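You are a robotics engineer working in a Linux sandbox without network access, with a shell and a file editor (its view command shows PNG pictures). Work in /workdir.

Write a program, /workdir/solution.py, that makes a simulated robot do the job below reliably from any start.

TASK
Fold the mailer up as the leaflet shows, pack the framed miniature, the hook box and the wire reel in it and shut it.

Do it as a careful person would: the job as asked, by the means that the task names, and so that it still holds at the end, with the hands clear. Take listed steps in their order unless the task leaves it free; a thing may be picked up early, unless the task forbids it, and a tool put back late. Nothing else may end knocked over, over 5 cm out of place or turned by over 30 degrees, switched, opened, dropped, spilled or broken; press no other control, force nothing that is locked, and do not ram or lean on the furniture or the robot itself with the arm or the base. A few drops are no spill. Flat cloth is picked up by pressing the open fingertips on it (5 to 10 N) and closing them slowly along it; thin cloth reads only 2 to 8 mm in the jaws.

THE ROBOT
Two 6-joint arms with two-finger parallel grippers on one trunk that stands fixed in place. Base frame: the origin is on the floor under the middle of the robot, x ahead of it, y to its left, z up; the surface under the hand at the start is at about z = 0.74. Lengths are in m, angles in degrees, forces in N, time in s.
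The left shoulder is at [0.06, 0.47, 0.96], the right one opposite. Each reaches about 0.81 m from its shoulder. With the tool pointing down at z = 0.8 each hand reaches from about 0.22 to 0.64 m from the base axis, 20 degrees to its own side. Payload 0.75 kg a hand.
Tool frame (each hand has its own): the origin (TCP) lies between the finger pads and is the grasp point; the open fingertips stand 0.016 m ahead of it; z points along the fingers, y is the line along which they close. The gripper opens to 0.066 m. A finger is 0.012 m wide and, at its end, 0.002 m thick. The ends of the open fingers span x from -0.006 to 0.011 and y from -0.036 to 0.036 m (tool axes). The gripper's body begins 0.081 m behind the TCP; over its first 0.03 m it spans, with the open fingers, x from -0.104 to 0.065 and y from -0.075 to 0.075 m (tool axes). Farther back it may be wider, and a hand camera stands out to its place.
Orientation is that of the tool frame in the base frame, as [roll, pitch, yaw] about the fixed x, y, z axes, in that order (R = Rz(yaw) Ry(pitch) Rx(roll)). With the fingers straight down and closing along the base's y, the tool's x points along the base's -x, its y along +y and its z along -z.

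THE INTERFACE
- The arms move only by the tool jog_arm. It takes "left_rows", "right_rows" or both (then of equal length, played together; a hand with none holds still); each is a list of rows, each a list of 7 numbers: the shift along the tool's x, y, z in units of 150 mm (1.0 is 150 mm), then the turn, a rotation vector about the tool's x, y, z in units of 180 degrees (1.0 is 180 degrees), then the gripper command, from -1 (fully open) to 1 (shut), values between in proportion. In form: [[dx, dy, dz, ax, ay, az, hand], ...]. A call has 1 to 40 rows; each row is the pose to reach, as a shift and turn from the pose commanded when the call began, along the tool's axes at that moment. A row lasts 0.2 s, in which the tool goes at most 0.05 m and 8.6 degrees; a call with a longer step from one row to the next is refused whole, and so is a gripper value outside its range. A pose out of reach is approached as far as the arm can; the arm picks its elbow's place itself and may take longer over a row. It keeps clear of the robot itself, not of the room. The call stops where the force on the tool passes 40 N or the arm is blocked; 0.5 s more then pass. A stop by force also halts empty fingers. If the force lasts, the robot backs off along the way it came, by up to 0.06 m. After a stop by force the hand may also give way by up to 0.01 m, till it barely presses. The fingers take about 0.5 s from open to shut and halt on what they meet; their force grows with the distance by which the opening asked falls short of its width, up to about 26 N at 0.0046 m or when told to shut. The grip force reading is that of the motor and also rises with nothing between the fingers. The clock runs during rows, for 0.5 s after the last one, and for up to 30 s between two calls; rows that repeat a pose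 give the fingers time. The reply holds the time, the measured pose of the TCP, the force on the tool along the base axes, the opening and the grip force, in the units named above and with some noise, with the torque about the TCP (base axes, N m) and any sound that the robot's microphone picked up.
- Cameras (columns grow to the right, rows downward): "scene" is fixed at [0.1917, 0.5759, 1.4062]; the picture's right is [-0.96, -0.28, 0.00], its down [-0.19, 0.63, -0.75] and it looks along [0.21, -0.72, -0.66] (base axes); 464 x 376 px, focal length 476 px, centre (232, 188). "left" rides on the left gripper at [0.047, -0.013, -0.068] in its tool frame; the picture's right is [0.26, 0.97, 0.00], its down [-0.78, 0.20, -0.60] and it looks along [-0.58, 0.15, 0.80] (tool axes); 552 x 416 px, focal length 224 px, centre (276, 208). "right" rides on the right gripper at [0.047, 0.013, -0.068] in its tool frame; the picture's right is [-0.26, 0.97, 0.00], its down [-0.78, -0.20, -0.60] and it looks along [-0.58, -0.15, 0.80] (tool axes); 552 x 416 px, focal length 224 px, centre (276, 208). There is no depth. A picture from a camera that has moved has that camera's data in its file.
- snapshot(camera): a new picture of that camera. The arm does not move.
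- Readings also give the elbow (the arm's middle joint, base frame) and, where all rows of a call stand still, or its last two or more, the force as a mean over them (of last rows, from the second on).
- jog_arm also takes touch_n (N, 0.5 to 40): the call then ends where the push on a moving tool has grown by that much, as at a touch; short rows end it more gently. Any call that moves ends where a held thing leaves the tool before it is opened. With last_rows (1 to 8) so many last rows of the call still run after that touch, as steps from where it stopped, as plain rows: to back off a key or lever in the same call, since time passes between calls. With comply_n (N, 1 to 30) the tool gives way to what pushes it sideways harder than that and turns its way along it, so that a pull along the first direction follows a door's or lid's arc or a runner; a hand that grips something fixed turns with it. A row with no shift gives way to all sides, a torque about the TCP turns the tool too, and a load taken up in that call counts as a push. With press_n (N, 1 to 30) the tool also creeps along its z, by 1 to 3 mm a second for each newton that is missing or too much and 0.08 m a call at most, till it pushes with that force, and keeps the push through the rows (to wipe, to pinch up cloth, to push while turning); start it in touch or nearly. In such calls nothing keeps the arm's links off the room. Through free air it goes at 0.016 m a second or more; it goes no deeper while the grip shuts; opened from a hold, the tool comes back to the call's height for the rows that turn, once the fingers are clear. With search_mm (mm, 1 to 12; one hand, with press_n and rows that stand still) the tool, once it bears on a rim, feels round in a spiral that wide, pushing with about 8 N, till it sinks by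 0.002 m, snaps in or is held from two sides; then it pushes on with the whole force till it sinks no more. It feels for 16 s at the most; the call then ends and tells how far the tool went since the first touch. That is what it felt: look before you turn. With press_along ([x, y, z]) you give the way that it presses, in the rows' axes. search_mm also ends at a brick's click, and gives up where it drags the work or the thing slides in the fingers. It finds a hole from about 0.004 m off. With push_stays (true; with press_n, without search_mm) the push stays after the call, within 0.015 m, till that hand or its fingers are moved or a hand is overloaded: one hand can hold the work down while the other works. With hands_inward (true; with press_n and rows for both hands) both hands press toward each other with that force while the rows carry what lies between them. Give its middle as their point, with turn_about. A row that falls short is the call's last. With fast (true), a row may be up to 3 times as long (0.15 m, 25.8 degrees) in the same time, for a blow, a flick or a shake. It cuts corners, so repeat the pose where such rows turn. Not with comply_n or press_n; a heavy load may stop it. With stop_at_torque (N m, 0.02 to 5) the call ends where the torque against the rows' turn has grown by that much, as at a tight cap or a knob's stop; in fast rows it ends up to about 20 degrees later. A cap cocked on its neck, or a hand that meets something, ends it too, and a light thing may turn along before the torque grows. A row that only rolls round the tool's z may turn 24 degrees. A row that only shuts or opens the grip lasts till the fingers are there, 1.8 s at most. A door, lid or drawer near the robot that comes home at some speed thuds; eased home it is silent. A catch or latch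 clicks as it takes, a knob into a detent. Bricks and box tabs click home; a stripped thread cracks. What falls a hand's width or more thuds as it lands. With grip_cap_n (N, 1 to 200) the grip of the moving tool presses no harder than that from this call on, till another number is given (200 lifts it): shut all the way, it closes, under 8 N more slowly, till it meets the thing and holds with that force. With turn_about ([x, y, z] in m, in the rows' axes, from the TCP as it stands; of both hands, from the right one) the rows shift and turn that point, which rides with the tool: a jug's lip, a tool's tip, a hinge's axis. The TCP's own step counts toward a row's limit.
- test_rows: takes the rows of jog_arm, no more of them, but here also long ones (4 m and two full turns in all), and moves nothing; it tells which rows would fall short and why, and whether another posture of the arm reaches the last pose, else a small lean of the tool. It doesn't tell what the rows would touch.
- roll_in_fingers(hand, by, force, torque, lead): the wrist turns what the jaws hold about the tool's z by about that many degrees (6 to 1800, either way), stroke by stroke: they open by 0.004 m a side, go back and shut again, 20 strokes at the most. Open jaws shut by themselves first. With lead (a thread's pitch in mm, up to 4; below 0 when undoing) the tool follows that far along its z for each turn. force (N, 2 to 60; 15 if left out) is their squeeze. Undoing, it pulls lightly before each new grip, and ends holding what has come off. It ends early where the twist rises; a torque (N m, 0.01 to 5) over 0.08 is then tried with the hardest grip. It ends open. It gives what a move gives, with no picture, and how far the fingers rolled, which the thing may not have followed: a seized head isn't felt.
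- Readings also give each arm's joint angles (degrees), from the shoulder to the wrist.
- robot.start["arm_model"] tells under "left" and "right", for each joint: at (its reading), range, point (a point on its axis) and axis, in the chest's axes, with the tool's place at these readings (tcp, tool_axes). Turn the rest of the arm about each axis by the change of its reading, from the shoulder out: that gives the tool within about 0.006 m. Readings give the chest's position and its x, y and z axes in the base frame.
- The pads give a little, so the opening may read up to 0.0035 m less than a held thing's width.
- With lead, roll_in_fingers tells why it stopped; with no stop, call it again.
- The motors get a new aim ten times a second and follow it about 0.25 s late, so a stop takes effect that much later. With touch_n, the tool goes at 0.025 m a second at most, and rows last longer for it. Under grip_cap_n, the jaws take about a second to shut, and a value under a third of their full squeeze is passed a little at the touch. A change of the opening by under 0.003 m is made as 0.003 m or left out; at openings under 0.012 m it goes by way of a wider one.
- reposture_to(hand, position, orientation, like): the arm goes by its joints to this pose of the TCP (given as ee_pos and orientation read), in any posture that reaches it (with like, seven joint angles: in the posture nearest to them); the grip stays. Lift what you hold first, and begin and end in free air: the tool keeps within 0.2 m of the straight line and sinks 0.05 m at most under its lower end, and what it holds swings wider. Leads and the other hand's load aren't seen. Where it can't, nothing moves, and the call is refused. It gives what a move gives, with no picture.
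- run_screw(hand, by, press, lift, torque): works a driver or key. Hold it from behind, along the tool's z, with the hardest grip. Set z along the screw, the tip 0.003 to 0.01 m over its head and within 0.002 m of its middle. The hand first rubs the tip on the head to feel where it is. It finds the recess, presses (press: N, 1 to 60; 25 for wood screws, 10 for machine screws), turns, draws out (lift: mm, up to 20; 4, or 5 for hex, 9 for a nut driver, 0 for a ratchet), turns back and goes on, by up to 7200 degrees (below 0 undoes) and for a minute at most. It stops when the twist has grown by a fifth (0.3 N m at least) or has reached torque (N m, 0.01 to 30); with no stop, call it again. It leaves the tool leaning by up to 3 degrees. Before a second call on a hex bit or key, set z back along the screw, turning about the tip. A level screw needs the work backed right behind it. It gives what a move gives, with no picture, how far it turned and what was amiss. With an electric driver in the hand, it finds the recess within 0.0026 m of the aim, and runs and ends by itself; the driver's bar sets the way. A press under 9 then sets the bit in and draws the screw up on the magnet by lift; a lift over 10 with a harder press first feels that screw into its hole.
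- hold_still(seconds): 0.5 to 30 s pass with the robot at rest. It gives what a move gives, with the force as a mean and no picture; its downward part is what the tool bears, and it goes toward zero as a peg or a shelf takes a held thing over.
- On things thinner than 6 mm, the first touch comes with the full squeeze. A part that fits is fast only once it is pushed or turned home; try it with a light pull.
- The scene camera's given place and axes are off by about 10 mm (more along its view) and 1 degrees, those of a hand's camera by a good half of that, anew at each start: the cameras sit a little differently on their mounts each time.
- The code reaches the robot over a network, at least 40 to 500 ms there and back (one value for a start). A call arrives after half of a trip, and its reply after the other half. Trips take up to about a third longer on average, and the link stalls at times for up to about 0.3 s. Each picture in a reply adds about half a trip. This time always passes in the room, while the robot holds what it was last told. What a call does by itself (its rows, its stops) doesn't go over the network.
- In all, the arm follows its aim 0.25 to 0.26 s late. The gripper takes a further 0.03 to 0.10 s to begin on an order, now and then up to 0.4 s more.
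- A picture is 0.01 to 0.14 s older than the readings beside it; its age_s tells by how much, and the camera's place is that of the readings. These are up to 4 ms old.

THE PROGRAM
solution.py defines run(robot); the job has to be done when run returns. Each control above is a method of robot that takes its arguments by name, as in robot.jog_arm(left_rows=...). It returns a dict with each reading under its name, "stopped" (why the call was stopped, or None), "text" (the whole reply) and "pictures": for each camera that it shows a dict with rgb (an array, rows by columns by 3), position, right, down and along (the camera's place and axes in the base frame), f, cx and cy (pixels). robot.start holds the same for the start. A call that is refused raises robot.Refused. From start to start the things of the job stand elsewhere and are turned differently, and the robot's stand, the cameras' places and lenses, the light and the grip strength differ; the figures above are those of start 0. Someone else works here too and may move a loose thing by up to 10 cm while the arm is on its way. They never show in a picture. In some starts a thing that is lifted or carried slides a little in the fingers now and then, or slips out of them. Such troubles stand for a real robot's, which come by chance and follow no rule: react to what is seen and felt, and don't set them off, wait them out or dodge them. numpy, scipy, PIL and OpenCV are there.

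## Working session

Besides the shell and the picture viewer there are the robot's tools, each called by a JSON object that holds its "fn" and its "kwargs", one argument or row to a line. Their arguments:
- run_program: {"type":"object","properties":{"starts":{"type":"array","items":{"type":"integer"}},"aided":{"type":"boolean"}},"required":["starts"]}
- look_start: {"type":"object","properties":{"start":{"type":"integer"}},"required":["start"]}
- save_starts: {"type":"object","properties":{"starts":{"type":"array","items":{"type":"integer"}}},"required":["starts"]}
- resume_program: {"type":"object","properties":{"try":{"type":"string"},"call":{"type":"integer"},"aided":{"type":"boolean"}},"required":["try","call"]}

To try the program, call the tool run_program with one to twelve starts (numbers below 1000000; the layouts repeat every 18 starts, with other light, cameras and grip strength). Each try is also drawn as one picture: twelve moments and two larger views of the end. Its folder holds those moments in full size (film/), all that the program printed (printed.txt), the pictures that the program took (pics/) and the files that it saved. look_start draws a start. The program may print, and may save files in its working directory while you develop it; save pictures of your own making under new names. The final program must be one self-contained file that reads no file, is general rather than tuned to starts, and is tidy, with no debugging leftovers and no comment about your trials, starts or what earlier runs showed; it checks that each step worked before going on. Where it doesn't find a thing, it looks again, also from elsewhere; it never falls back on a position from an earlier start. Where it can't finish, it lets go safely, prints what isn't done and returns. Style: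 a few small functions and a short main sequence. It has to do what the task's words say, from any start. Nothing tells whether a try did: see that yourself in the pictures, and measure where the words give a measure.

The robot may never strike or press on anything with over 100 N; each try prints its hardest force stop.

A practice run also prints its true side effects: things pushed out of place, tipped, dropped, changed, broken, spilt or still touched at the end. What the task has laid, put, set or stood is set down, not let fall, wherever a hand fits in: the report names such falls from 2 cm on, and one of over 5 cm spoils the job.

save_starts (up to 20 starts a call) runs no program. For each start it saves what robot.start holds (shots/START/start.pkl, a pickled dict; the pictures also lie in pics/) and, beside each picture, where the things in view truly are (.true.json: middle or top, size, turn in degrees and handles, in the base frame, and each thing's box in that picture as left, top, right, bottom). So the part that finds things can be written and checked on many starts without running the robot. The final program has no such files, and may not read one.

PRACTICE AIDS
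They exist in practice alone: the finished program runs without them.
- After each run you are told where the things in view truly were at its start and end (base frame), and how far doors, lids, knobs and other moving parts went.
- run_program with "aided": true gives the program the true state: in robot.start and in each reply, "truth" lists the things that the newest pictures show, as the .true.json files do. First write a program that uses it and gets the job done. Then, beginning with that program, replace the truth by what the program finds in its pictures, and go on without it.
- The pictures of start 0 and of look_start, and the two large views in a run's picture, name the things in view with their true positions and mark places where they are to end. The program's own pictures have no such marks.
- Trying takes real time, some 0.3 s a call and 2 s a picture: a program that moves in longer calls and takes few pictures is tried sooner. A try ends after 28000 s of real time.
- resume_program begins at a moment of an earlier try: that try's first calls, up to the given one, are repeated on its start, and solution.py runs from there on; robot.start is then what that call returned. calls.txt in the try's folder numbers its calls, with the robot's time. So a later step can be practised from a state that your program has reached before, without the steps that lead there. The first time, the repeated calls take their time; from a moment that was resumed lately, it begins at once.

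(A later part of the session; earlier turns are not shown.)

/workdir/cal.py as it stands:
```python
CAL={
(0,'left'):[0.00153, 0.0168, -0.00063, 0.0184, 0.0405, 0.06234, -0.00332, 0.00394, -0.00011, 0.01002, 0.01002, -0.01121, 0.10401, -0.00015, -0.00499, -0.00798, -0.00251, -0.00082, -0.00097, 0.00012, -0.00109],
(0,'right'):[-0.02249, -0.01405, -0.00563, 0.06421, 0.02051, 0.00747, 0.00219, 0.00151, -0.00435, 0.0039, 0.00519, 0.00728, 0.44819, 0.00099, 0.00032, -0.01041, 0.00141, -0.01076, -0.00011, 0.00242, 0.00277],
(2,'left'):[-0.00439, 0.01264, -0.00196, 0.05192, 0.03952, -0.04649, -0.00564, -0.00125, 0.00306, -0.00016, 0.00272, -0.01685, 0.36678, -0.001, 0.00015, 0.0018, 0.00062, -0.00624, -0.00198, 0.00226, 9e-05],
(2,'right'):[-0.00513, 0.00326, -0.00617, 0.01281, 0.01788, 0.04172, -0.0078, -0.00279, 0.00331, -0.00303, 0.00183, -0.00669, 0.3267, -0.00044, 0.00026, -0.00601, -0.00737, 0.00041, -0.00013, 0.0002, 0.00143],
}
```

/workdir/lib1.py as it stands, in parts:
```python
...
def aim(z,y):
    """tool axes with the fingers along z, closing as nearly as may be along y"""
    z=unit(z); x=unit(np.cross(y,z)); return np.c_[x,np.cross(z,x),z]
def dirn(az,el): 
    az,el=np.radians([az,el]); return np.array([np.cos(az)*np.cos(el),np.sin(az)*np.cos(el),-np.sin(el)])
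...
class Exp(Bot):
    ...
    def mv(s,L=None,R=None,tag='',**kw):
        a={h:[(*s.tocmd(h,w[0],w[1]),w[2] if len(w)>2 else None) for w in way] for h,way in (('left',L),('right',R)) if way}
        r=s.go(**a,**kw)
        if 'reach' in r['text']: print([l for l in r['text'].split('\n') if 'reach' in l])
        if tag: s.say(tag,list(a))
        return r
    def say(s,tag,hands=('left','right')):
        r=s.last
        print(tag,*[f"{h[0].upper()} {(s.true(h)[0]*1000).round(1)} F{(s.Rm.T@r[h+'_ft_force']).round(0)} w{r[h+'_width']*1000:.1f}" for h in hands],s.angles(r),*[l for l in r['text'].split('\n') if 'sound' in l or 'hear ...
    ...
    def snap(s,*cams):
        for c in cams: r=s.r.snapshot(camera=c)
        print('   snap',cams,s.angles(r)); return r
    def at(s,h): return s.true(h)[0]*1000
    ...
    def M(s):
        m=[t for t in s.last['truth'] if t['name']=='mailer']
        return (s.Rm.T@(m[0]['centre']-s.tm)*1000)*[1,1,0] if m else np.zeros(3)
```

```bash
cd /workdir && ls && cat lib0.py kin.py model.py lib1.py
```

```text
cal.pkl
cal.py
calib0.py
calib1.py
calib2.py
calib3.py
e1.py
e2.py
e3.py
e4.py
e5.py
kin.py
lib0.py
lib1.py
model.py
mont.py
pics
runs
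shots
solution.py
start0
tips.py
v
vis.py
import numpy as np, cv2, pickle
from scipy.spatial.transform import Rotation as Rot, Slerp
np.set_printoptions(precision=4, suppress=True, linewidth=160)
def rpy(o): return Rot.from_euler('xyz', o, degrees=True).as_matrix()
def to_rpy(R): return Rot.from_matrix(R).as_euler('xyz', degrees=True)
def rot(ax, deg):
    ax=np.asarray(ax,float); return Rot.from_rotvec(ax/np.linalg.norm(ax)*np.radians(deg)).as_matrix()
DOWN=np.diag([-1.,1,-1])
X,Y,Z=np.eye(3)
LOG=[]
class Bot:
    def __init__(s, robot):
        s.r=robot; s.last=robot.start
        s.cmd={h:s.meas(h) for h in ('left','right')}
        s.grip={'left':-1.,'right':-1.}
    def meas(s,h): return np.array(s.last[h+'_ee_pos']), rpy(s.last[h+'_orientation'])
    def path(s,h,way,step=0.03,turn=7.):
        p,R=s.cmd[h]; g=s.grip[h]; out=[]
        for w in way:
            p1=np.array(w[0],float); R1=w[1]; g=w[2] if len(w)>2 and w[2] is not None else g
            rv=Rot.from_matrix(R.T@R1).as_rotvec()
            n=max(1,int(np.ceil(max(np.linalg.norm(p1-p)/step,np.degrees(np.linalg.norm(rv))/turn))))
            for i in range(1,n+1): out.append((p+(p1-p)*i/n, R@Rot.from_rotvec(rv*i/n).as_matrix(), g))
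            p,R=p1,R1
        return out
    def go(s,left=None,right=None,step=0.03,turn=7.,**kw):
        P={h:s.path(h,w,step,turn) for h,w in (('left',left),('right',right)) if w}
        n=max(len(v) for v in P.values())
        for h in P: P[h]+= [P[h][-1]]*(n-len(P[h]))
        for k in range(0,n,40):
            a={}
            for h in P:
                p0,R0=s.cmd[h]
                a[h+'_rows']=[[*map(float,R0.T@(p-p0)/0.15),*map(float,Rot.from_matrix(R0.T@R).as_rotvec()/np.pi),float(g)] for p,R,g in P[h][k:k+40]]
            s.last=s.r.jog_arm(**a,**kw)
            for h in P:
                p,R,g=P[h][k:k+40][-1]; s.cmd[h]=(p,R); s.grip[h]=g
            LOG.append(({h:s.cmd[h] for h in s.cmd},{k:v for k,v in s.last.items() if k!='pictures'}))
            if s.last['stopped']:
                print('STOP',s.last['stopped'])
                for h in P: s.cmd[h]=s.meas(h)
                break
        return s.last
    def rep(s,h,p,R,**kw):
        s.last=s.r.reposture_to(hand=h,position=[float(v) for v in p],orientation=[float(v) for v in to_rpy(R)],**kw)
        s.cmd[h]=(np.array(p,float),R); return s.last
    def err(s,h):
        p,R=s.meas(h); p0,R0=s.cmd[h]
        return (p-p0)*1000, np.degrees(Rot.from_matrix(R@R0.T).as_rotvec())
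SHOULDER={'left':np.array([0.06,0.47,0.96]),'right':np.array([0.06,-0.47,0.96])}
UPPER,FORE,HAND,KINK=0.3059,0.3,0.1997,np.radians(11.31)
def _ry(a): c,s=np.cos(a),np.sin(a); return np.array([[c,0,s],[0,1,0],[-s,0,c]])
def _rz(a): c,s=np.cos(a),np.sin(a); return np.array([[c,-s,0],[s,c,0],[0,0,1]])
def fk(h,q):
    R=_rz(q[0]); Rf=R@_ry(q[1]+q[2]); Rt=Rf@_rz(q[3])@_ry(q[4])@_rz(q[5])
    return SHOULDER[h]+UPPER*(R@_ry(q[1]+KINK))[:,2]+FORE*Rf[:,2]+HAND*Rt[:,2],Rt
def ikr(h,p,R):
    w=np.asarray(p)-HAND*R[:,2]-SHOULDER[h]; d=min(np.linalg.norm(w),UPPER+FORE-1e-6)
    t=np.arctan2(np.hypot(w[0],w[1]),w[2]); q0=np.arctan2(w[1],w[0])
    ua=t-np.arccos((UPPER**2+d*d-FORE**2)/(2*UPPER*d)); fa=t+np.arccos((FORE**2+d*d-UPPER**2)/(2*FORE*d))
    M=(_rz(q0)@_ry(fa)).T@R
    return np.array([q0,ua-KINK,fa-ua+KINK,np.arctan2(M[1,2],M[0,2]),np.arccos(np.clip(M[2,2],-1,1)),np.arctan2(M[2,1],-M[2,0])])
def ik(h,p,R): return np.degrees(ikr(h,p,R))
def loads(h,q):
    """gravity torque on each joint"""
    R=_rz(q[0]); Rf=R@_ry(q[1]+q[2]); Rw=Rf@_rz(q[3]); Rt=Rw@_ry(q[4])@_rz(q[5])
    el=UPPER*(R@_ry(q[1]+KINK))[:,2]; wr=el+FORE*Rf[:,2]
    m=np.array([0.79,0.73,0.115,0.6]); c=np.array([0.68*el,el+0.19*Rf[:,2],wr+0.047*Rt[:,2],wr+0.105*Rt[:,2]-0.02*Rt[:,0]])
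    tq=lambda k,o,a:np.cross((m[k:,None]*(c[k:]-o)).sum(0),[0,0,-9.81])@a
    return np.array([0,tq(0,0*el,R[:,1]),tq(1,el,R[:,1]),tq(2,wr,Rf[:,2]),tq(2,wr,Rw[:,1]),tq(3,wr,Rt[:,2])])
def jacobian(h,q,at):
    R=_rz(q[0]); Rf=R@_ry(q[1]+q[2]); Rw=Rf@_rz(q[3]); Rt=Rw@_ry(q[4])
    el=SHOULDER[h]+UPPER*(R@_ry(q[1]+KINK))[:,2]; wr=el+FORE*Rf[:,2]
    return np.array([np.r_[np.cross(a,at-o),a] for a,o in ((Z,SHOULDER[h]),(R[:,1],SHOULDER[h]),(R[:,1],el),(Rf[:,2],wr),(Rw[:,1],wr),(Rt[:,2],wr))]).T
TABLE=0.74; CARD=0.003
def _mirror(half): return half+[(x,-y) for x,y in half[::-1]]
def _panels():
    """name: (parent, point on the hinge, hinge axis, outline), in mm in the flat blank; x toward the lid, y to the left"""
    P={'base':(None,(0,0),(0,0),_mirror([(-54,103.2),(54,103.2)])),
       'front':('base',(-54,0),(0,1),_mirror([(-116.5,100),(-54,100)])),
       'back':('base',(54,0),(0,-1),_mirror([(54,100),(117.6,100)])),
       'lid':('back',(117.6,0),(0,-1),_mirror([(117.6,92),(222,92)])),
       'tuck':('lid',(222,0),(0,-1),_mirror([(222,89),(261,89),(270,86.6),(276.6,80),(279,71)]))}
    for side,s in (('L',1),('R',-1)):
        ear=[(56,100),(56,144),(60,148),(100,148),(113,124),(114.5,100)]
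        for name,parent,y,pts in (
            ('outer','base',103.2,[(-54.5,103.2),(-54.5,166.3),(54.5,166.3),(54.5,103.2)]),
            ('top','outer'+side,166.3,[(-51,166.3),(-51,173.2),(51,173.2),(51,166.3)]),
            ('inner','top'+side,173.2,[(-51,173.2),(-48,234),(48,234),(51,173.2)]),
            ('fear','front',100,[(-x,y) for x,y in ear]),('bear','back',100,ear),
            ('wing','lid',92,[(118,92),(122,105),(130,117),(145,132),(165,146),(196,146),(214,92)])):
            P[name+side]=(parent,(0,s*y),(s,0),[(x,s*y) for x,y in pts])
    out={}
    for n,(parent,at,axis,pts) in P.items():
        q=np.array(pts,float)/1000
        if np.sum(q[:,0]*np.roll(q[:,1],-1)-q[:,1]*np.roll(q[:,0],-1))<0: q=q[::-1]
        out[n]=(parent,np.array([*at,0])/1000,np.array([*axis,0.]),np.c_[q,np.zeros(len(q))])
    return out
PANELS=_panels()
def frames(ang):
    F={}
    for n,(parent,at,axis,_) in PANELS.items():
        if parent is None: F[n]=(np.eye(3),np.zeros(3)); continue
        R=cv2.Rodrigues(axis*np.radians(ang.get(n,0.)))[0]; Rp,tp=F[parent]
        F[n]=(Rp@R,tp+Rp@(at-R@at))
    return F
def unit(v): v=np.array(v,float); return v/np.linalg.norm(v)
def aim(z,y):
    """tool axes with the fingers along z, closing as nearly as may be along y"""
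    z=unit(z); x=unit(np.cross(y,z)); return np.c_[x,np.cross(z,x),z]
def dirn(az,el): 
    az,el=np.radians([az,el]); return np.array([np.cos(az)*np.cos(el),np.sin(az)*np.cos(el),-np.sin(el)])
SHORT={'mailer front wall':'front','mailer back wall':'back','mailer lid':'lid','mailer tuck flap':'tuck'}
for sd,s_ in (('left','L'),('right','R')):
    for a_,b_ in (('outer wall','outer'),('wall top','top'),('inner wall','inner'),('front ear','fear'),('back ear','bear'),('lid wing','wing')): SHORT[f'mailer {sd} {a_}']=b_+s_
class Exp(Bot):
    def __init__(s,robot,start,M,state=None):
        super().__init__(robot); s.cal={h:np.array(CAL[start,h]) for h in ('left','right')}; s.Rm,s.tm=rot(Z,M[2]),np.array([M[0],M[1],TABLE])
        s.grip={h:float(np.clip(1-2*s.last[h+'_width']/0.066,-1,1)) for h in ('left','right')}
        s.tip={h:np.array([0.003,0,0.016]) for h in ('left','right')}
    def dq(s,h,q):
        d=s.cal[h][:6].copy(); d[1:]+=s.cal[h][13:18]*loads(h,q)[1:]; return d
    def true(s,h):
        q=ikr(h,*s.meas(h)); p,R=fk(h,q+s.dq(h,q)); return s.Rm.T@(p+R@s.tip[h]-s.tm-s.cal[h][18:21]),s.Rm.T@R
    def tocmd(s,h,p,R):
        R=s.Rm@R; p=s.Rm@(np.array(p,float)/1000)+s.tm+s.cal[h][18:21]-R@s.tip[h]; q=ikr(h,p,R); qd=np.degrees(q)
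        if qd[1]>69 or qd[2]<13 or not 10<qd[4]<124 or abs(qd[5])>170 or abs(qd[3])>170: print('LIMIT',h,qd.round())
        return fk(h,q-s.dq(h,q))
    def mv(s,L=None,R=None,tag='',**kw):
        a={h:[(*s.tocmd(h,w[0],w[1]),w[2] if len(w)>2 else None) for w in way] for h,way in (('left',L),('right',R)) if way}
        r=s.go(**a,**kw)
        if 'reach' in r['text']: print([l for l in r['text'].split('\n') if 'reach' in l])
        if tag: s.say(tag,list(a))
        return r
    def say(s,tag,hands=('left','right')):
        r=s.last
        print(tag,*[f"{h[0].upper()} {(s.true(h)[0]*1000).round(1)} F{(s.Rm.T@r[h+'_ft_force']).round(0)} w{r[h+'_width']*1000:.1f}" for h in hands],s.angles(r),*[l for l in r['text'].split('\n') if 'sound' in l or 'hear' in l or 'click' in l])
    def angles(s,r):
        T={t['name']:t for t in r.get('truth',[])}; o=' '.join(f"{SHORT[n]}={T[n]['now']:.0f}" for n in SHORT if n in T and abs(T[n]['now'])>0.6)
        if 'mailer' in T:
            m=T['mailer']; o+=f" M{(s.Rm.T@(m['centre']-s.tm)*1000).round().astype(int).tolist()} {m['yaw']+90-to_rpy(s.Rm)[2]:.0f} t{m['tilt']}"
        return o
    def snap(s,*cams):
        for c in cams: r=s.r.snapshot(camera=c)
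        print('   snap',cams,s.angles(r)); return r
    def at(s,h): return s.true(h)[0]*1000
    def mv1(s,h,way,**kw): return s.mv(**{h[0].upper():way},**kw)
    def fine(s,h,p,R,n=2,tag=''):
        """returns the command offset that puts the tip there"""
        p=np.array(p,float); off=np.zeros(3)
        for i in range(n+1):
            s.mv1(h,[(p+off,R)]); e=p-s.at(h)
            if np.linalg.norm(e)<1 or i==n: break
            off+=e
        if tag: s.say(tag+str(off.round(1)),[h])
        return off
    def M(s):
        m=[t for t in s.last['truth'] if t['name']=='mailer']
        return (s.Rm.T@(m[0]['centre']-s.tm)*1000)*[1,1,0] if m else np.zeros(3)
```

```bash
cd /workdir && cat e5.py vis.py calib3.py; ls runs start0/pics v | head -100
```

```text
def run(robot):
    b=Exp(robot,2,(0.348,-0.009,4.0))
    for k,(el,az) in enumerate(((65,90),(50,60))):
        S={'left':aim(dirn(-az,el),Y),'right':aim(dirn(az,el),Y)}
        for h,s in (('left',1),('right',-1)):
            b.rep(h,*b.tocmd(h,(0,s*270-60*k*s,100),S[h])); b.say('rep',[h])
        b.mv(L=[((0,270-60*k,100),S['left'],1)],R=[((0,-270+60*k,100),S['right'],1)],tag='same')
        c=np.array([70,275,0]) if k==0 else np.array([-90,200,0])
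        b.mv(L=[(c+(0,0,15),S['left'])],R=[(c*[1,-1,1]+(0,0,15),S['right'])])
        for d in [(0,0,-5),(0,0,-10),(0,0,-15),(12,0,-13),(-12,0,-13),(0,8,-13),(0,-6,-13),(0,0,-12),(0,0,-5),(0,0,10)]:
            d=np.array(d); b.mv(L=[(d+c,S['left'])],R=[((d+c)*[1,-1,1],S['right'])],step=0.003)
            b.last=robot.hold_still(seconds=1); LOG[-1]=(LOG[-1][0],{k:v for k,v in b.last.items() if k!='pictures'},LOG[-1][1])
            if k==0: b.say(str(d))
    pickle.dump(LOG,open('log.pkl','wb'))
def _edge_points():
    out={}
    for n,(_,_,_,q) in PANELS.items():
        pts,tan=[],[]
        for a,b in zip(q,np.roll(q,-1,0)):
            L=np.linalg.norm(b-a); k=max(1,int(round(L/0.005)))
            for i in range(k): pts.append(a+(b-a)*(i+.5)/k); tan.append((b-a)/L)
        out[n]=np.array(pts),np.array(tan)
    return out
EDGES=_edge_points()
def cast(F,eye,d):
    """depth (in units of d) and panel number of the first panel that each ray meets"""
    best=np.full(len(d),np.inf); who=np.full(len(d),-1)
    for k,(n,(R,t)) in enumerate(F.items()):
        o=R.T@(eye-t); dl=d@R; q=PANELS[n][3]
        s=-o[2]/np.where(abs(dl[:,2])<1e-9,1e-9,dl[:,2]); h=o[:2]+s[:,None]*dl[:,:2]
        e=np.roll(q,-1,0)-q; nrm=np.c_[e[:,1],-e[:,0]]
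        hit=(s>0)&(s<best)&np.all(h@nrm.T<=np.sum(q[:,:2]*nrm,1),1)
        best[hit]=s[hit]; who[hit]=k
    return best,who
def project(pic,Rc,c,P):
    q=(P-c)@Rc; z=np.maximum(q[:,2:],1e-3)
    return q[:,:2]/z*pic['f']+[pic['cx']-.5,pic['cy']-.5]
def rays(pic,Rc,uv):
    return np.c_[(uv-[pic['cx']-.5,pic['cy']-.5])/pic['f'],np.ones(len(uv))]@Rc.T
def outline(pic,Rc,c,ang):
    """visible outline points against the background: panel, local point, pixel, outward normal"""
    F=frames(ang); names,loc,P,T,N,O=[],[],[],[],[],[]
    for k,(n,(R,t)) in enumerate(F.items()):
        p,tan=EDGES[n]; names+=[k]*len(p); loc.append(p); P.append(p@R.T+t); T.append(tan@R.T); N.append(np.tile(R[:,2],(len(p),1)))
    names=np.array(names); loc,P,T,N=map(np.vstack,(loc,P,T,N))
    uv=project(pic,Rc,c,P); tn=project(pic,Rc,c,P+T*1e-3)-uv; tn/=np.linalg.norm(tn,axis=1,keepdims=True)+1e-12
    nrm=np.c_[tn[:,1],-tn[:,0]]
    nrm*=np.sign(np.sum(nrm*(project(pic,Rc,c,P+np.cross(T,N)*1e-3)-uv),1))[:,None]
    side=np.sign(np.sum(nrm*(project(pic,Rc,c,P+N*1e-3)-uv),1))*CARD/2
    loc=loc.copy(); loc[:,2]=side; P=P+N*side[:,None]; uv=project(pic,Rc,c,P)
    h,w=pic['rgb'].shape[:2]
    ok=((P-c)@Rc[:,2]>0.03)&(uv[:,0]>3)&(uv[:,0]<w-4)&(uv[:,1]>3)&(uv[:,1]<h-4)
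    for off in (1.5,4): ok&=cast(F,c,rays(pic,Rc,uv+off*nrm))[1]<0
    return names[ok],loc[ok],P[ok],uv[ok],nrm[ok]
def find_edges(pic,uv,nrm,reach):
    """offset along each normal to the nearest step from card to table, and whether there is one"""
    s=np.arange(-reach-3,reach+3.01,0.5); tan=np.c_[-nrm[:,1],nrm[:,0]]
    img=pic['rgb'].astype('f4'); prof=0
    for a in (-1,0,1):
        q=(uv+a*tan)[:,None]+s[None,:,None]*nrm[:,None]
        prof=prof+cv2.remap(img,q[...,0].astype('f4'),q[...,1].astype('f4'),cv2.INTER_LINEAR,borderMode=cv2.BORDER_REPLICATE)/3
    k=prof[...,0]-prof[...,1]; hue=k/(prof[...,0]+prof[...,1]+10)
    g=(k[:,3:-9]+k[:,4:-8]+k[:,5:-7]-k[:,7:-5]-k[:,8:-4]-k[:,9:-3])/3
    good=(hue[:,:-12]-hue[:,12:]>0.08)&(prof[:,:-12,0]>1.15*prof[:,12:,0])&(prof[:,12:,1]>0.93*prof[:,12:,0])&(prof[:,12:,1]>0.25*prof[:,:-12,1])
    peak=np.zeros_like(good); peak[:,1:-1]=(g[:,1:-1]>=g[:,:-2])&(g[:,1:-1]>g[:,2:])
    sc=np.where(good&peak&(g>5),g/(1+(s[6:-6]/reach)**2),0); i=np.clip(sc.argmax(1),1,g.shape[1]-2); r=np.arange(len(uv))
    a,b,cc=g[r,i-1],g[r,i],g[r,i+1]
    return s[6:-6][i]+0.25*(a-cc)/np.minimum(a-2*b+cc,-1e-6),sc.max(1)>0
exec(open('/workdir/calib0.py').read().split("if __name__")[0]); exec(open('/workdir/tips.py').read())
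import json
from PIL import Image
TIPS=np.array([[8,-33,16],[-2.2,-33,16],[8,33,16],[-2.2,33,16]])/1000
def loadpic(f):
    p={k:np.array(v) if isinstance(v,list) else v for k,v in json.load(open(f[:-4]+'.json')).items()}; p['rgb']=np.array(Image.open(f).convert('RGB')); return p
def campose(h,x,o):
    q,tau,Rtc,ptc=o
    dq=x[:6].copy(); dq[1:]+=x[13:18]*tau[1:]
    p,R=fk(h,q+dq)
    return R@Rot.from_rotvec(x[9:12]).as_matrix()@Rtc,p+R@(ptc+x[6:9])
def obs(h,pic,Rtc,ptc):
    Rt=Rot.from_matrix(np.c_[pic['right'],pic['down'],pic['along']]).as_matrix()@Rtc.T; q=ikr(h,pic['position']-Rt@ptc,Rt); return (q,loads(h,q),Rtc,ptc)
if __name__=='__main__':
  res=pickle.load(open('cal.pkl','rb')); s_='CAL={\n'
  for run in sys.argv[1:]:
    out,AM,Rm,tm=pickle.load(open(f'runs/{run}/fit.pkl','rb'))
    for h in ('left','right'):
        D=[o for o in out if o[0]==h]; x,Rtc,ptc,pic=res[run,h,1]; x=np.r_[x[:18],0,0,0]
        C=tip_corners(np.mean([o[1]['rgb'] for o in D],0))
        O=[obs(h,d[1],Rtc,ptc) for d in D]
        for reach in (5,3,3):
            E=[]
            for d,o in zip(D,O):
                Rc,c=campose(h,x,o)
                nm,loc,P,uv,nrm=outline(d[1],Rm.T@Rc,Rm.T@(c-tm),{}); dd,ok=find_edges(d[1],uv,nrm,reach)
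                E.append((P[ok]@Rm.T+tm,(uv+dd[:,None]*nrm)[ok],nrm[ok]))
            def f(x):
                r=[np.sum((project(d[1],*campose(h,x,o),P+x[18:21])-tg)*nr,1)+x[12] for d,o,(P,tg,nr) in zip(D,O,E)]
                t=(project(pic,Rot.from_rotvec(x[9:12]).as_matrix()@Rtc,ptc+x[6:9],TIPS)-C).ravel()
                return np.concatenate(r+[x[13:18]*100,x[18:]*3000,np.tile(t,20)])
            s=least_squares(f,x,loss='soft_l1',f_scale=1,x_scale=0.01,max_nfev=8); x=s.x
        print(run,h,'rms %.2f'%np.sqrt(np.mean(s.fun**2)),'off',np.degrees(x[:6]).round(1),'cam',(x[6:9]*1e3).round(1),np.degrees(x[9:12]).round(1),x[12].round(2),np.degrees(x[13:18]).round(2),x[18:]*1000,s.fun[-8:].round(1))
        res[run,h,3]=(x,Rtc,ptc,pic); s_+=f'({int(run.split("start")[1])},{h!r}):{np.round(x,5).tolist()},\n'
  pickle.dump(res,open('cal.pkl','wb')); open('cal.py','w').write(s_+'}\n')
  for f,dy in (('009',0.002),('016',-.004),('021',-.004)):
    pic=loadpic(f'runs/007_start2/pics/{f}_left.png')
    for m in (1,3):
      x,Rtc,ptc,_=res['004_start2','left',m]; Rc,c=campose('left',x,obs('left',pic,Rtc,ptc)); Rc=Rm.T@Rc; c=Rm.T@(c-tm)
      R2,c2,q,_=fitcam(pic,Rc,c,{},(15,10,6,4,3))
      tipc=(Rot.from_rotvec(x[9:12]).as_matrix()@Rtc).T@(np.array([.003,.033,.016])-ptc-x[6:9])
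      print(f,m,q,'pred',(c+Rc@tipc)*1000+[0,0,1.5],'seen',(c2+R2@tipc)*1000+[0,0,1.5])
runs:
002_start0
003_start0
004_start0
004_start2
005_start2
006_start2
007_start2
008_start2
009_start2
010_start2
011_start2

start0/pics:
000_left.json
000_left.png
000_right.json
000_right.png
000_scene.json
000_scene.png

v:
a.png
b.png
h.png
l.png
s0.png
scenes0.png
scenes1.png
```

View /workdir/start0/pics/000_scene.png

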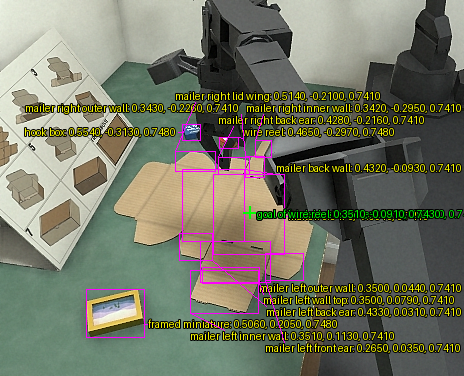

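```bash
cd /workdir && ls runs/011_start2 runs/011_start2/film pics shots/0 shots/0/pics; cat shots/2/pics/*scene*true.json | head -c 6000
```

```text
pics:

runs/011_start2:
calls.txt
film
film.png
log.pkl
pics
printed.txt
solution.py

runs/011_start2/film:
00_0s.png
01_6s.png
02_17s.png
03_23s.png
04_35s.png
05_40s.png
06_52s.png
07_58s.png
08_69s.png
09_75s.png
10_86s.png
11_90s.png

shots/0:
pics
start.pkl

shots/0/pics:
000_left.json
000_left.png
000_left.true.json
000_right.json
000_right.png
000_right.true.json
000_scene.json
000_scene.png
000_scene.true.json
{"time_s": 0.0, "things": [{"name": "mailer", "centre": [0.348, -0.009, 0.741], "size": [0.206, 0.108, 0.003], "yaw": -86.0, "tilt": 0, "foot_top_z": [0.74, 0.743], "box": [148, 204, 248, 293]}, {"name": "framed miniature", "centre": [0.528, 0.241, 0.748], "size": [0.084, 0.058, 0.016], "yaw": 60.0, "tilt": 0, "foot_top_z": [0.74, 0.756], "box": [184, 129, 207, 157]}, {"name": "mailer inside", "top": [0.352, -0.008, 0.743], "size": [0.162, 0.081], "yaw": -86.0}, {"name": "hook box", "centre": [0.414, -0.351, 0.748], "size": [0.055, 0.038, 0.017], "yaw": -44.0, "tilt": 0, "foot_top_z": [0.74, 0.757], "box": [320, 333, 349, 358]}, {"name": "wire reel", "centre": [0.52, -0.318, 0.748], "size": [0.044, 0.044, 0.017], "yaw": -110.0, "tilt": 0, "foot_top_z": [0.74, 0.757], "box": [345, 287, 369, 311]}, {"name": "mailer right inner wall", "centre": [0.363, -0.212, 0.741], "handles": [[0.364, -0.235, 0.741]], "moves": "turns", "axis": [-1.0, -0.07, 0.0], "pivot": [0.36, -0.181, 0.741], "now": 0.0, "shut_open": [90.0, 0.0], "box": [235, 285, 268, 321]}, {"name": "mailer right wall top", "centre": [0.36, -0.178, 0.741], "moves": "turns", "axis": [-1.0, -0.07, 0.0], "pivot": [0.36, -0.175, 0.741], "now": 0.0, "shut_open":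 [90.0, 0.0], "box": [233, 281, 269, 316]}, {"name": "mailer right outer wall", "centre": [0.358, -0.143, 0.741], "moves": "turns", "axis": [-1.0, -0.07, 0.0], "pivot": [0.355, -0.112, 0.741], "now": -0.0, "shut_open": [90.0, 0.0], "box": [210, 261, 269, 315]}, {"name": "mailer right back ear", "centre": [0.441, -0.126, 0.741], "handles": [[0.438, -0.145, 0.741]], "moves": "turns", "axis": [-1.0, -0.07, 0.0], "pivot": [0.441, -0.102, 0.741], "now": 0.0, "shut_open": [90.0, 0.0], "box": [247, 243, 274, 273]}, {"name": "mailer right front ear", "centre": [0.273, -0.138, 0.741], "handles": [[0.278, -0.156, 0.741]], "moves": "turns", "axis": [-1.0, -0.07, 0.0], "pivot": [0.269, -0.114, 0.741], "now": -0.0, "shut_open": [90.0, 0.0], "box": [187, 293, 223, 324]}, {"name": "mailer left outer wall", "centre": [0.339, 0.126, 0.741], "moves": "turns", "axis": [1.0, 0.07, 0.0], "pivot": [0.341, 0.094, 0.741], "now": -0.0, "shut_open": [90.0, 0.0], "box": [131, 188, 185, 231]}, {"name": "mailer left back ear", "centre": [0.423, 0.121, 0.741], "handles": [[0.418, 0.139, 0.741]], "moves": "turns", "axis": [1.0, 0.07, 0.0], "pivot": [0.427, 0.097, 0.741], "now": 0.0, "shut_open": [90.0, 0.0], "box": [175, 182, 205, 204]}, {"name": "mailer right lid wing", "centre": [0.525, -0.112, 0.741], "handles": [[0.538, -0.134, 0.741]], "moves": "turns", "axis": [-1.0, -0.07, 0.0], "pivot": [0.522, -0.089, 0.741], "now": 0.0, "shut_open": [90.0, 0.0]}, {"name": "mailer left wall top", "centre": [0.336, 0.161, 0.741], "moves": "turns", "axis": [1.0, 0.07, 0.0], "pivot": [0.336, 0.157, 0.741], "now": 0.0, "shut_open": [90.0, 0.0], "box": [131, 188, 167, 213]}, {"name": "mailer back wall", "centre": [0.434, -0.003, 0.741], "moves": "turns", "axis": [0.07, -1.0, 0.0], "pivot": [0.402, -0.005, 0.741],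 "now": -0.0, "shut_open": [90.0, 0.0], "box": [186, 190, 267, 259]}, {"name": "mailer left front ear", "centre": [0.255, 0.109, 0.741], "handles": [[0.258, 0.127, 0.741]], "moves": "turns", "axis": [1.0, 0.07, 0.0], "pivot": [0.255, 0.085, 0.741], "now": -0.0, "shut_open": [90.0, 0.0], "box": [120, 220, 148, 248]}]}
```

```bash
cd /workdir && ls runs/010_start2/film runs/010_start2/pics; cat e4.py; tail -40 runs/010_start2/printed.txt
```

```text
runs/010_start2/film:
00_0s.png
01_5s.png
02_11s.png
03_11s.png
04_17s.png
05_23s.png
06_29s.png
07_34s.png
08_39s.png
09_39s.png
10_45s.png
11_45s.png

runs/010_start2/pics:
000_left.json
000_left.png
000_right.json
000_right.png
000_scene.json
000_scene.png
def run(robot):
    b=Exp(robot,2,(0.348,-0.009,4.0))
    b.tip['left']=np.array([0.003,0.033,0.016]); b.tip['right']=np.array([0.003,-0.033,0.016])
    b.snap('scene')
    H=(('left',1),('right',-1))
    for x,y0,L,els,pre in ((-80,100,48,(65,50),10),(80,100,48,(75,35),10),(180,92,54,(60,60),7)):
        S={h:aim(dirn(-90*s,e),Y) for (h,s),e in zip(H,els)}
        m=b.M(); off={h:np.zeros(3) for h,s in H}
        def go(r,a,dz=0,tag=''):
            P={h:m+np.array([x,s*(y0+r*np.cos(np.radians(a))),r*np.sin(np.radians(a))+dz]) for h,s in H}
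            b.mv(L=[(P['left']+off['left'],S['left'],-1)],R=[(P['right']+off['right'],S['right'],-1)],tag=tag); return P
        go(L+10,0,70); P=go(L+5,0,7)
        for h,s in H: off[h]+=P[h]-b.at(h)
        go(L+5,0,-2,'down')
        for h,s in H: off[h][:2]=0
        go(L-pre,0,-1,'push')
        for a,dz in ((0,2),(0,5),(10,5),(20,5),(40,4),(60,3)): go(L-pre,a,dz,f'a{a},{dz}')
        b.snap('scene')
        go(L+20,40,0,'rel')
        go(L+20,40,40)
    b.snap('scene')
STOP stopped in row 1 (left hand): the force on the tool passed its limit at 46 N (the readings are from after the stop); the commanded pose is now the measured one
STOP stopped in row 1 (right hand): the force on the tool passed its limit at 47 N (the readings are from after the stop); the commanded pose is now the measured one
STOP stopped in row 1 (left hand): the force on the tool passed its limit at 46 N (the readings are from after the stop); the commanded pose is now the measured one
```

View /workdir/runs/010_start2/film.png

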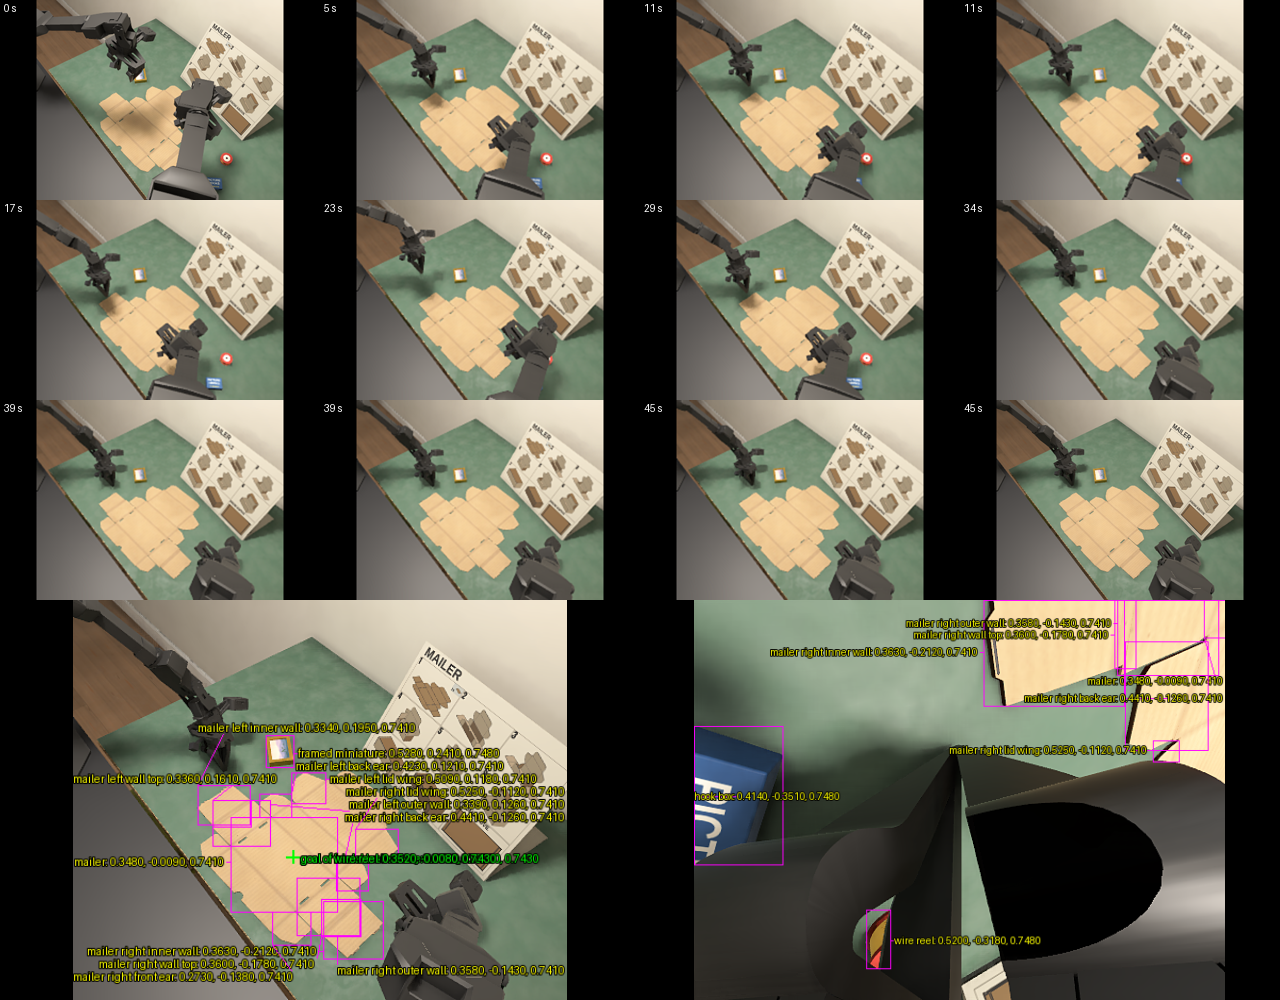

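```bash
cd /workdir && cat > mk.sh <<'E'
#!/bin/bash
cat lib0.py kin.py model.py cal.py lib1.py $1 > solution.py
E
chmod +x mk.sh; cat > e6.py <<'E'
def run(robot):
    b=Exp(robot,2,(0.348,-0.009,4.0))
    b.tip['left']=np.array([0.003,0.033,0.016]); b.tip['right']=np.array([0.003,-0.033,0.016])
    b.snap('scene')
    H=(('left',1),('right',-1))
    x,y0,L,pre=80,100,48,12
    S={h:aim(dirn(-90*s,45),Y) for h,s in H}
    m=b.M(); off={h:np.zeros(3) for h,s in H}
    def go(r,a,dz=0,tag='',**kw):
        P={h:m+np.array([x,s*(y0+r*np.cos(np.radians(a))),r*np.sin(np.radians(a))+dz]) for h,s in H}
        b.mv(L=[(P['left']+off['left'],S['left'],-1)],R=[(P['right']+off['right'],S['right'],-1)],tag=tag,**kw); return P
    go(L+10,0,70); P=go(L+5,0,7)
    for h,s in H: off[h]+=P[h]-b.at(h)
    go(L+5,0,-2,'down')
    for h,s in H: off[h][:2]=0
    go(L-pre,0,-1,'push',step=0.005)
    for a,dz in ((0,5),(10,5),(20,5),(40,4),(60,3),(90,3)): go(L-pre,a,dz,f'a{a},{dz}')
    for a in (105,120,150,170):
        b.snap('scene')
        go(L-pre,60,0); go(L-pre,20,0);go(L-pre,5,0,'rel')
        b.snap('scene')
        b.last=robot.hold_still(seconds=5); b.snap('scene')
        for aa in (40,70,min(a,100),a): go(L-pre,aa,3)
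        b.say(f'at {a}')
    b.snap('scene')
    go(L+30,120,0); go(L+30,60,0); b.snap('scene');b.last=robot.hold_still(seconds=20); b.snap('scene')
E
./mk.sh e6.py
```

```text
(no output)
```

{"fn": "run_program", "kwargs": {
  "starts": [2],
  "aided": true
}}

```text
start 2: the program ran to its end; ended at 102 s after 61 calls; force stops 0; side effects: none; picture: runs/012_start2/film.png
truly, at the start (base frame, m): mailer middle [0.348, -0.009, 0.741], turned -86.0 degrees; framed miniature middle [0.528, 0.241, 0.748], turned 60.0 degrees; mailer inside top [0.352, -0.008, 0.743], turned -86.0 degrees; hook box middle [0.414, -0.351, 0.748], turned -44.0 degrees; wire reel middle [0.52, -0.318, 0.748], turned -110.0 degrees; mailer right inner wall middle [0.363, -0.212, 0.741], turned to 0.0 degrees (shut 90.0, open 0.0); mailer right wall top middle [0.36, -0.178, 0.741], turned to 0.0 degrees (shut 90.0, open 0.0); mailer right outer wall middle [0.358, -0.143, 0.741], turned to -0.0 degrees (shut 90.0, open 0.0); mailer right back ear middle [0.441, -0.126, 0.741], turned to 0.0 degrees (shut 90.0, open 0.0); mailer right front ear middle [0.273, -0.138, 0.741], turned to -0.0 degrees (shut 90.0, open 0.0); mailer left outer wall middle [0.339, 0.126, 0.741], turned to -0.0 degrees (shut 90.0, open 0.0); mailer left back ear middle [0.423, 0.121, 0.741], turned to 0.0 degrees (shut 90.0, open 0.0); mailer right lid wing middle [0.525, -0.112, 0.741], turned to 0.0 degrees (shut 90.0, open 0.0); mailer left wall top middle [0.336, 0.161, 0.741], turned to 0.0 degrees (shut 90.0, open 0.0); mailer back wall middle [0.434, -0.003, 0.741], turned to -0.0 degrees (shut 90.0, open 0.0); mailer left front ear middle [0.255, 0.109, 0.741], turned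 to -0.0 degrees (shut 90.0, open 0.0)
truly, at the end (base frame, m): mailer middle [0.351, -0.011, 0.742], turned -87.0 degrees; framed miniature middle [0.528, 0.241, 0.748], turned 60.0 degrees; mailer inside top [0.355, -0.011, 0.743], turned -87.0 degrees; wire reel middle [0.52, -0.318, 0.748], turned -110.0 degrees; mailer right back ear middle [0.442, -0.13, 0.742], turned to 0.0 degrees (shut 90.0, open 0.0); mailer left back ear middle [0.428, 0.117, 0.741], turned to -0.0 degrees (shut 90.0, open 0.0); mailer left outer wall middle [0.343, 0.123, 0.742], turned to 0.0 degrees (shut 90.0, open 0.0); mailer right outer wall middle [0.359, -0.146, 0.742], turned to 0.0 degrees (shut 90.0, open 0.0); mailer right lid wing middle [0.527, -0.117, 0.742], turned to 0.0 degrees (shut 90.0, open 0.0); mailer left wall top middle [0.341, 0.158, 0.742], turned to -0.0 degrees (shut 90.0, open 0.0); mailer left lid wing middle [0.514, 0.113, 0.742], turned to 0.0 degrees (shut 90.0, open 0.0); mailer right wall top middle [0.361, -0.181, 0.742], turned to -0.0 degrees (shut 90.0, open 0.0); mailer left inner wall middle [0.339, 0.192, 0.742], turned to -0.0 degrees (shut 90.0, open 0.0); mailer right inner wall middle [0.363, -0.215, 0.742], turned to -0.0 degrees (shut 90.0, open 0.0); mailer back wall middle [0.436, -0.006, 0.742], turned to 0.0 degrees (shut 90.0, open 0.0); mailer lid middle [0.52, -0.002, 0.742], turned to 0.0 degrees (shut 90.0, open 0.0)
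truly, parts that move: mailer right inner wall turns from 90 (shut) to 0 (open) degrees: 0 at the start, 0 to 0 on the way, -0 at the end; mailer right wall top turns from 90 (shut) to 0 (open) degrees: 0 at the start, 0 to 0 on the way, -0 at the end; mailer right outer wall turns from 90 (shut) to 0 (open) degrees: -0 at the start, -0 to -0 on the way, 0 at the end; mailer right back ear turns from 90 (shut) to 0 (open) degrees: 0 at the start, 0 to 1.5 on the way, 0 at the end; mailer right front ear turns from 90 (shut) to 0 (open) degrees: -0 at the start, -0 to -0 on the way, -0 at the end; mailer left outer wall turns from 90 (shut) to 0 (open) degrees: -0 at the start, -0 to -0 on the way, 0 at the end; mailer left back ear turns from 90 (shut) to 0 (open) degrees: 0 at the start, -0.2 to 0 on the way, -0 at the end; mailer right lid wing turns from 90 (shut) to 0 (open) degrees: 0 at the start, 0 to 0 on the way, 0 at the end
   snap ('scene',)  M[0, 0, 1] 0 t0
down L [ 81.4 149.7   2.4] F[-3.  4.  9.] w65.5 R [  82.3 -153.7    1.2] F[-9. -8. 11.] w65.5  M[1, -1, 2] 0 t0
push L [ 88.2 146.3   2.4] F[-7. 15. 13.] w66.0 R [  93.2 -153.3    1.3] F[ -4. -11.   9.] w66.0  M[8, -5, 2] 0 t0
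a0,5 L [ 88.7 146.4   2.6] F[-3.  9.  8.] w66.0 R [  92.8 -153.7    1.3] F[ 1. -6.  3.] w66.0  M[8, -5, 2] 0 t0
a10,5 L [ 88.4 146.5   2.9] F[1. 5. 1.] w66.0 R [  90.5 -153.7    1.4] F[ 3. -6. -2.] w66.0  M[7, -3, 2] 0 t0
a20,5 L [ 84.9 146.7   3. ] F[ 2.  5. -3.] w66.0 R [  88.1 -153.1    2.7] F[ 1. -6. -3.] w66.0 bearR=2 M[6, -3, 2] -1 t0
a40,4 L [ 73.7 129.   15.1] F[-1.  0. -4.] w66.0 R [  74.4 -129.5   13.7] F[-1. -1. -3.] w66.0 bearR=1 M[4, -2, 2] 0 t0
a60,3 L [ 74.8 120.7  21.9] F[-1.  0. -3.] w66.0 R [  77.3 -121.7   20.9] F[ 0.  1. -4.] w66.0 bearR=1 M[4, -2, 2] 0 t0
a90,3 L [ 76.3 101.2  32.9] F[-2.  2. -1.] w66.0 R [  77.2 -102.4   29.5] F[-2. -1. -2.] w66.0 bearR=1 M[4, -2, 2] 0 t0
   snap ('scene',) bearR=1 M[4, -2, 2] 0 t0
rel L [ 79.6 129.9   5.8] F[ 0. -1.  2.] w66.0 R [  80.7 -131.3    4.9] F[ 1. -0.  2.] w66.0 bearR=1 M[4, -2, 2] 0 t0
   snap ('scene',)  M[4, -2, 2] 0 t0
   snap ('scene',)  M[4, -2, 1] 0 t0
at 105 L [79.7 91.9 36.8] F[-3.  3.  1.] w66.0 R [ 80.  -95.   34.6] F[-3. -3.  0.] w66.0  M[4, -2, 2] 0 t0
   snap ('scene',)  M[4, -2, 2] 0 t0
rel L [ 79.7 130.4   5.5] F[ 0. -0.  1.] w66.0 R [  81.9 -131.1    6. ] F[1. 2. 2.] w66.0  M[4, -2, 2] 0 t0
   snap ('scene',)  M[4, -2, 2] 0 t0
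   snap ('scene',)  M[4, -2, 2] 0 t0
at 120 L [78.  82.7 34. ] F[-4.  3.  2.] w66.0 R [ 79.4 -85.2  32.6] F[-4. -3.  2.] w66.0  M[4, -2, 2] 0 t0
   snap ('scene',)  M[4, -2, 2] 0 t0
rel L [ 79.5 129.6   5.9] F[ 0. -1.  2.] w66.0 R [  81.2 -130.8    6.2] F[1. 2. 2.] w66.0  M[4, -2, 2] 0 t0
   snap ('scene',)  M[4, -2, 2] 0 t0
   snap ('scene',)  M[4, -2, 2] 0 t0
at 150 L [78.5 69.3 20.7] F[-3.  4.  3.] w66.0 R [ 79.8 -71.7  18.6] F[-4. -2.  1.] w66.0  M[3, -2, 2] -1 t0
   snap ('scene',)  M[3, -2, 2] -1 t0
rel L [ 79.3 129.7   6.5] F[ 1. -0.  2.] w66.0 R [  81.7 -131.6    6.2] F[1. 1. 1.] w66.0  M[3, -2, 2] -1 t0
   snap ('scene',)  M[3, -2, 2] -1 t0
   snap ('scene',)  M[3, -2, 2] -1 t0
at 170 L [77.9 64.2  8.9] F[-2.  4.  2.] w66.0 R [ 78.9 -67.4   7.2] F[-4. -3.  2.] w66.0  M[3, -2, 2] -1 t0
   snap ('scene',)  M[3, -2, 2] -1 t0
   snap ('scene',)  M[3, -2, 2] -1 t0
   snap ('scene',)  M[3, -2, 2] -1 t0
```

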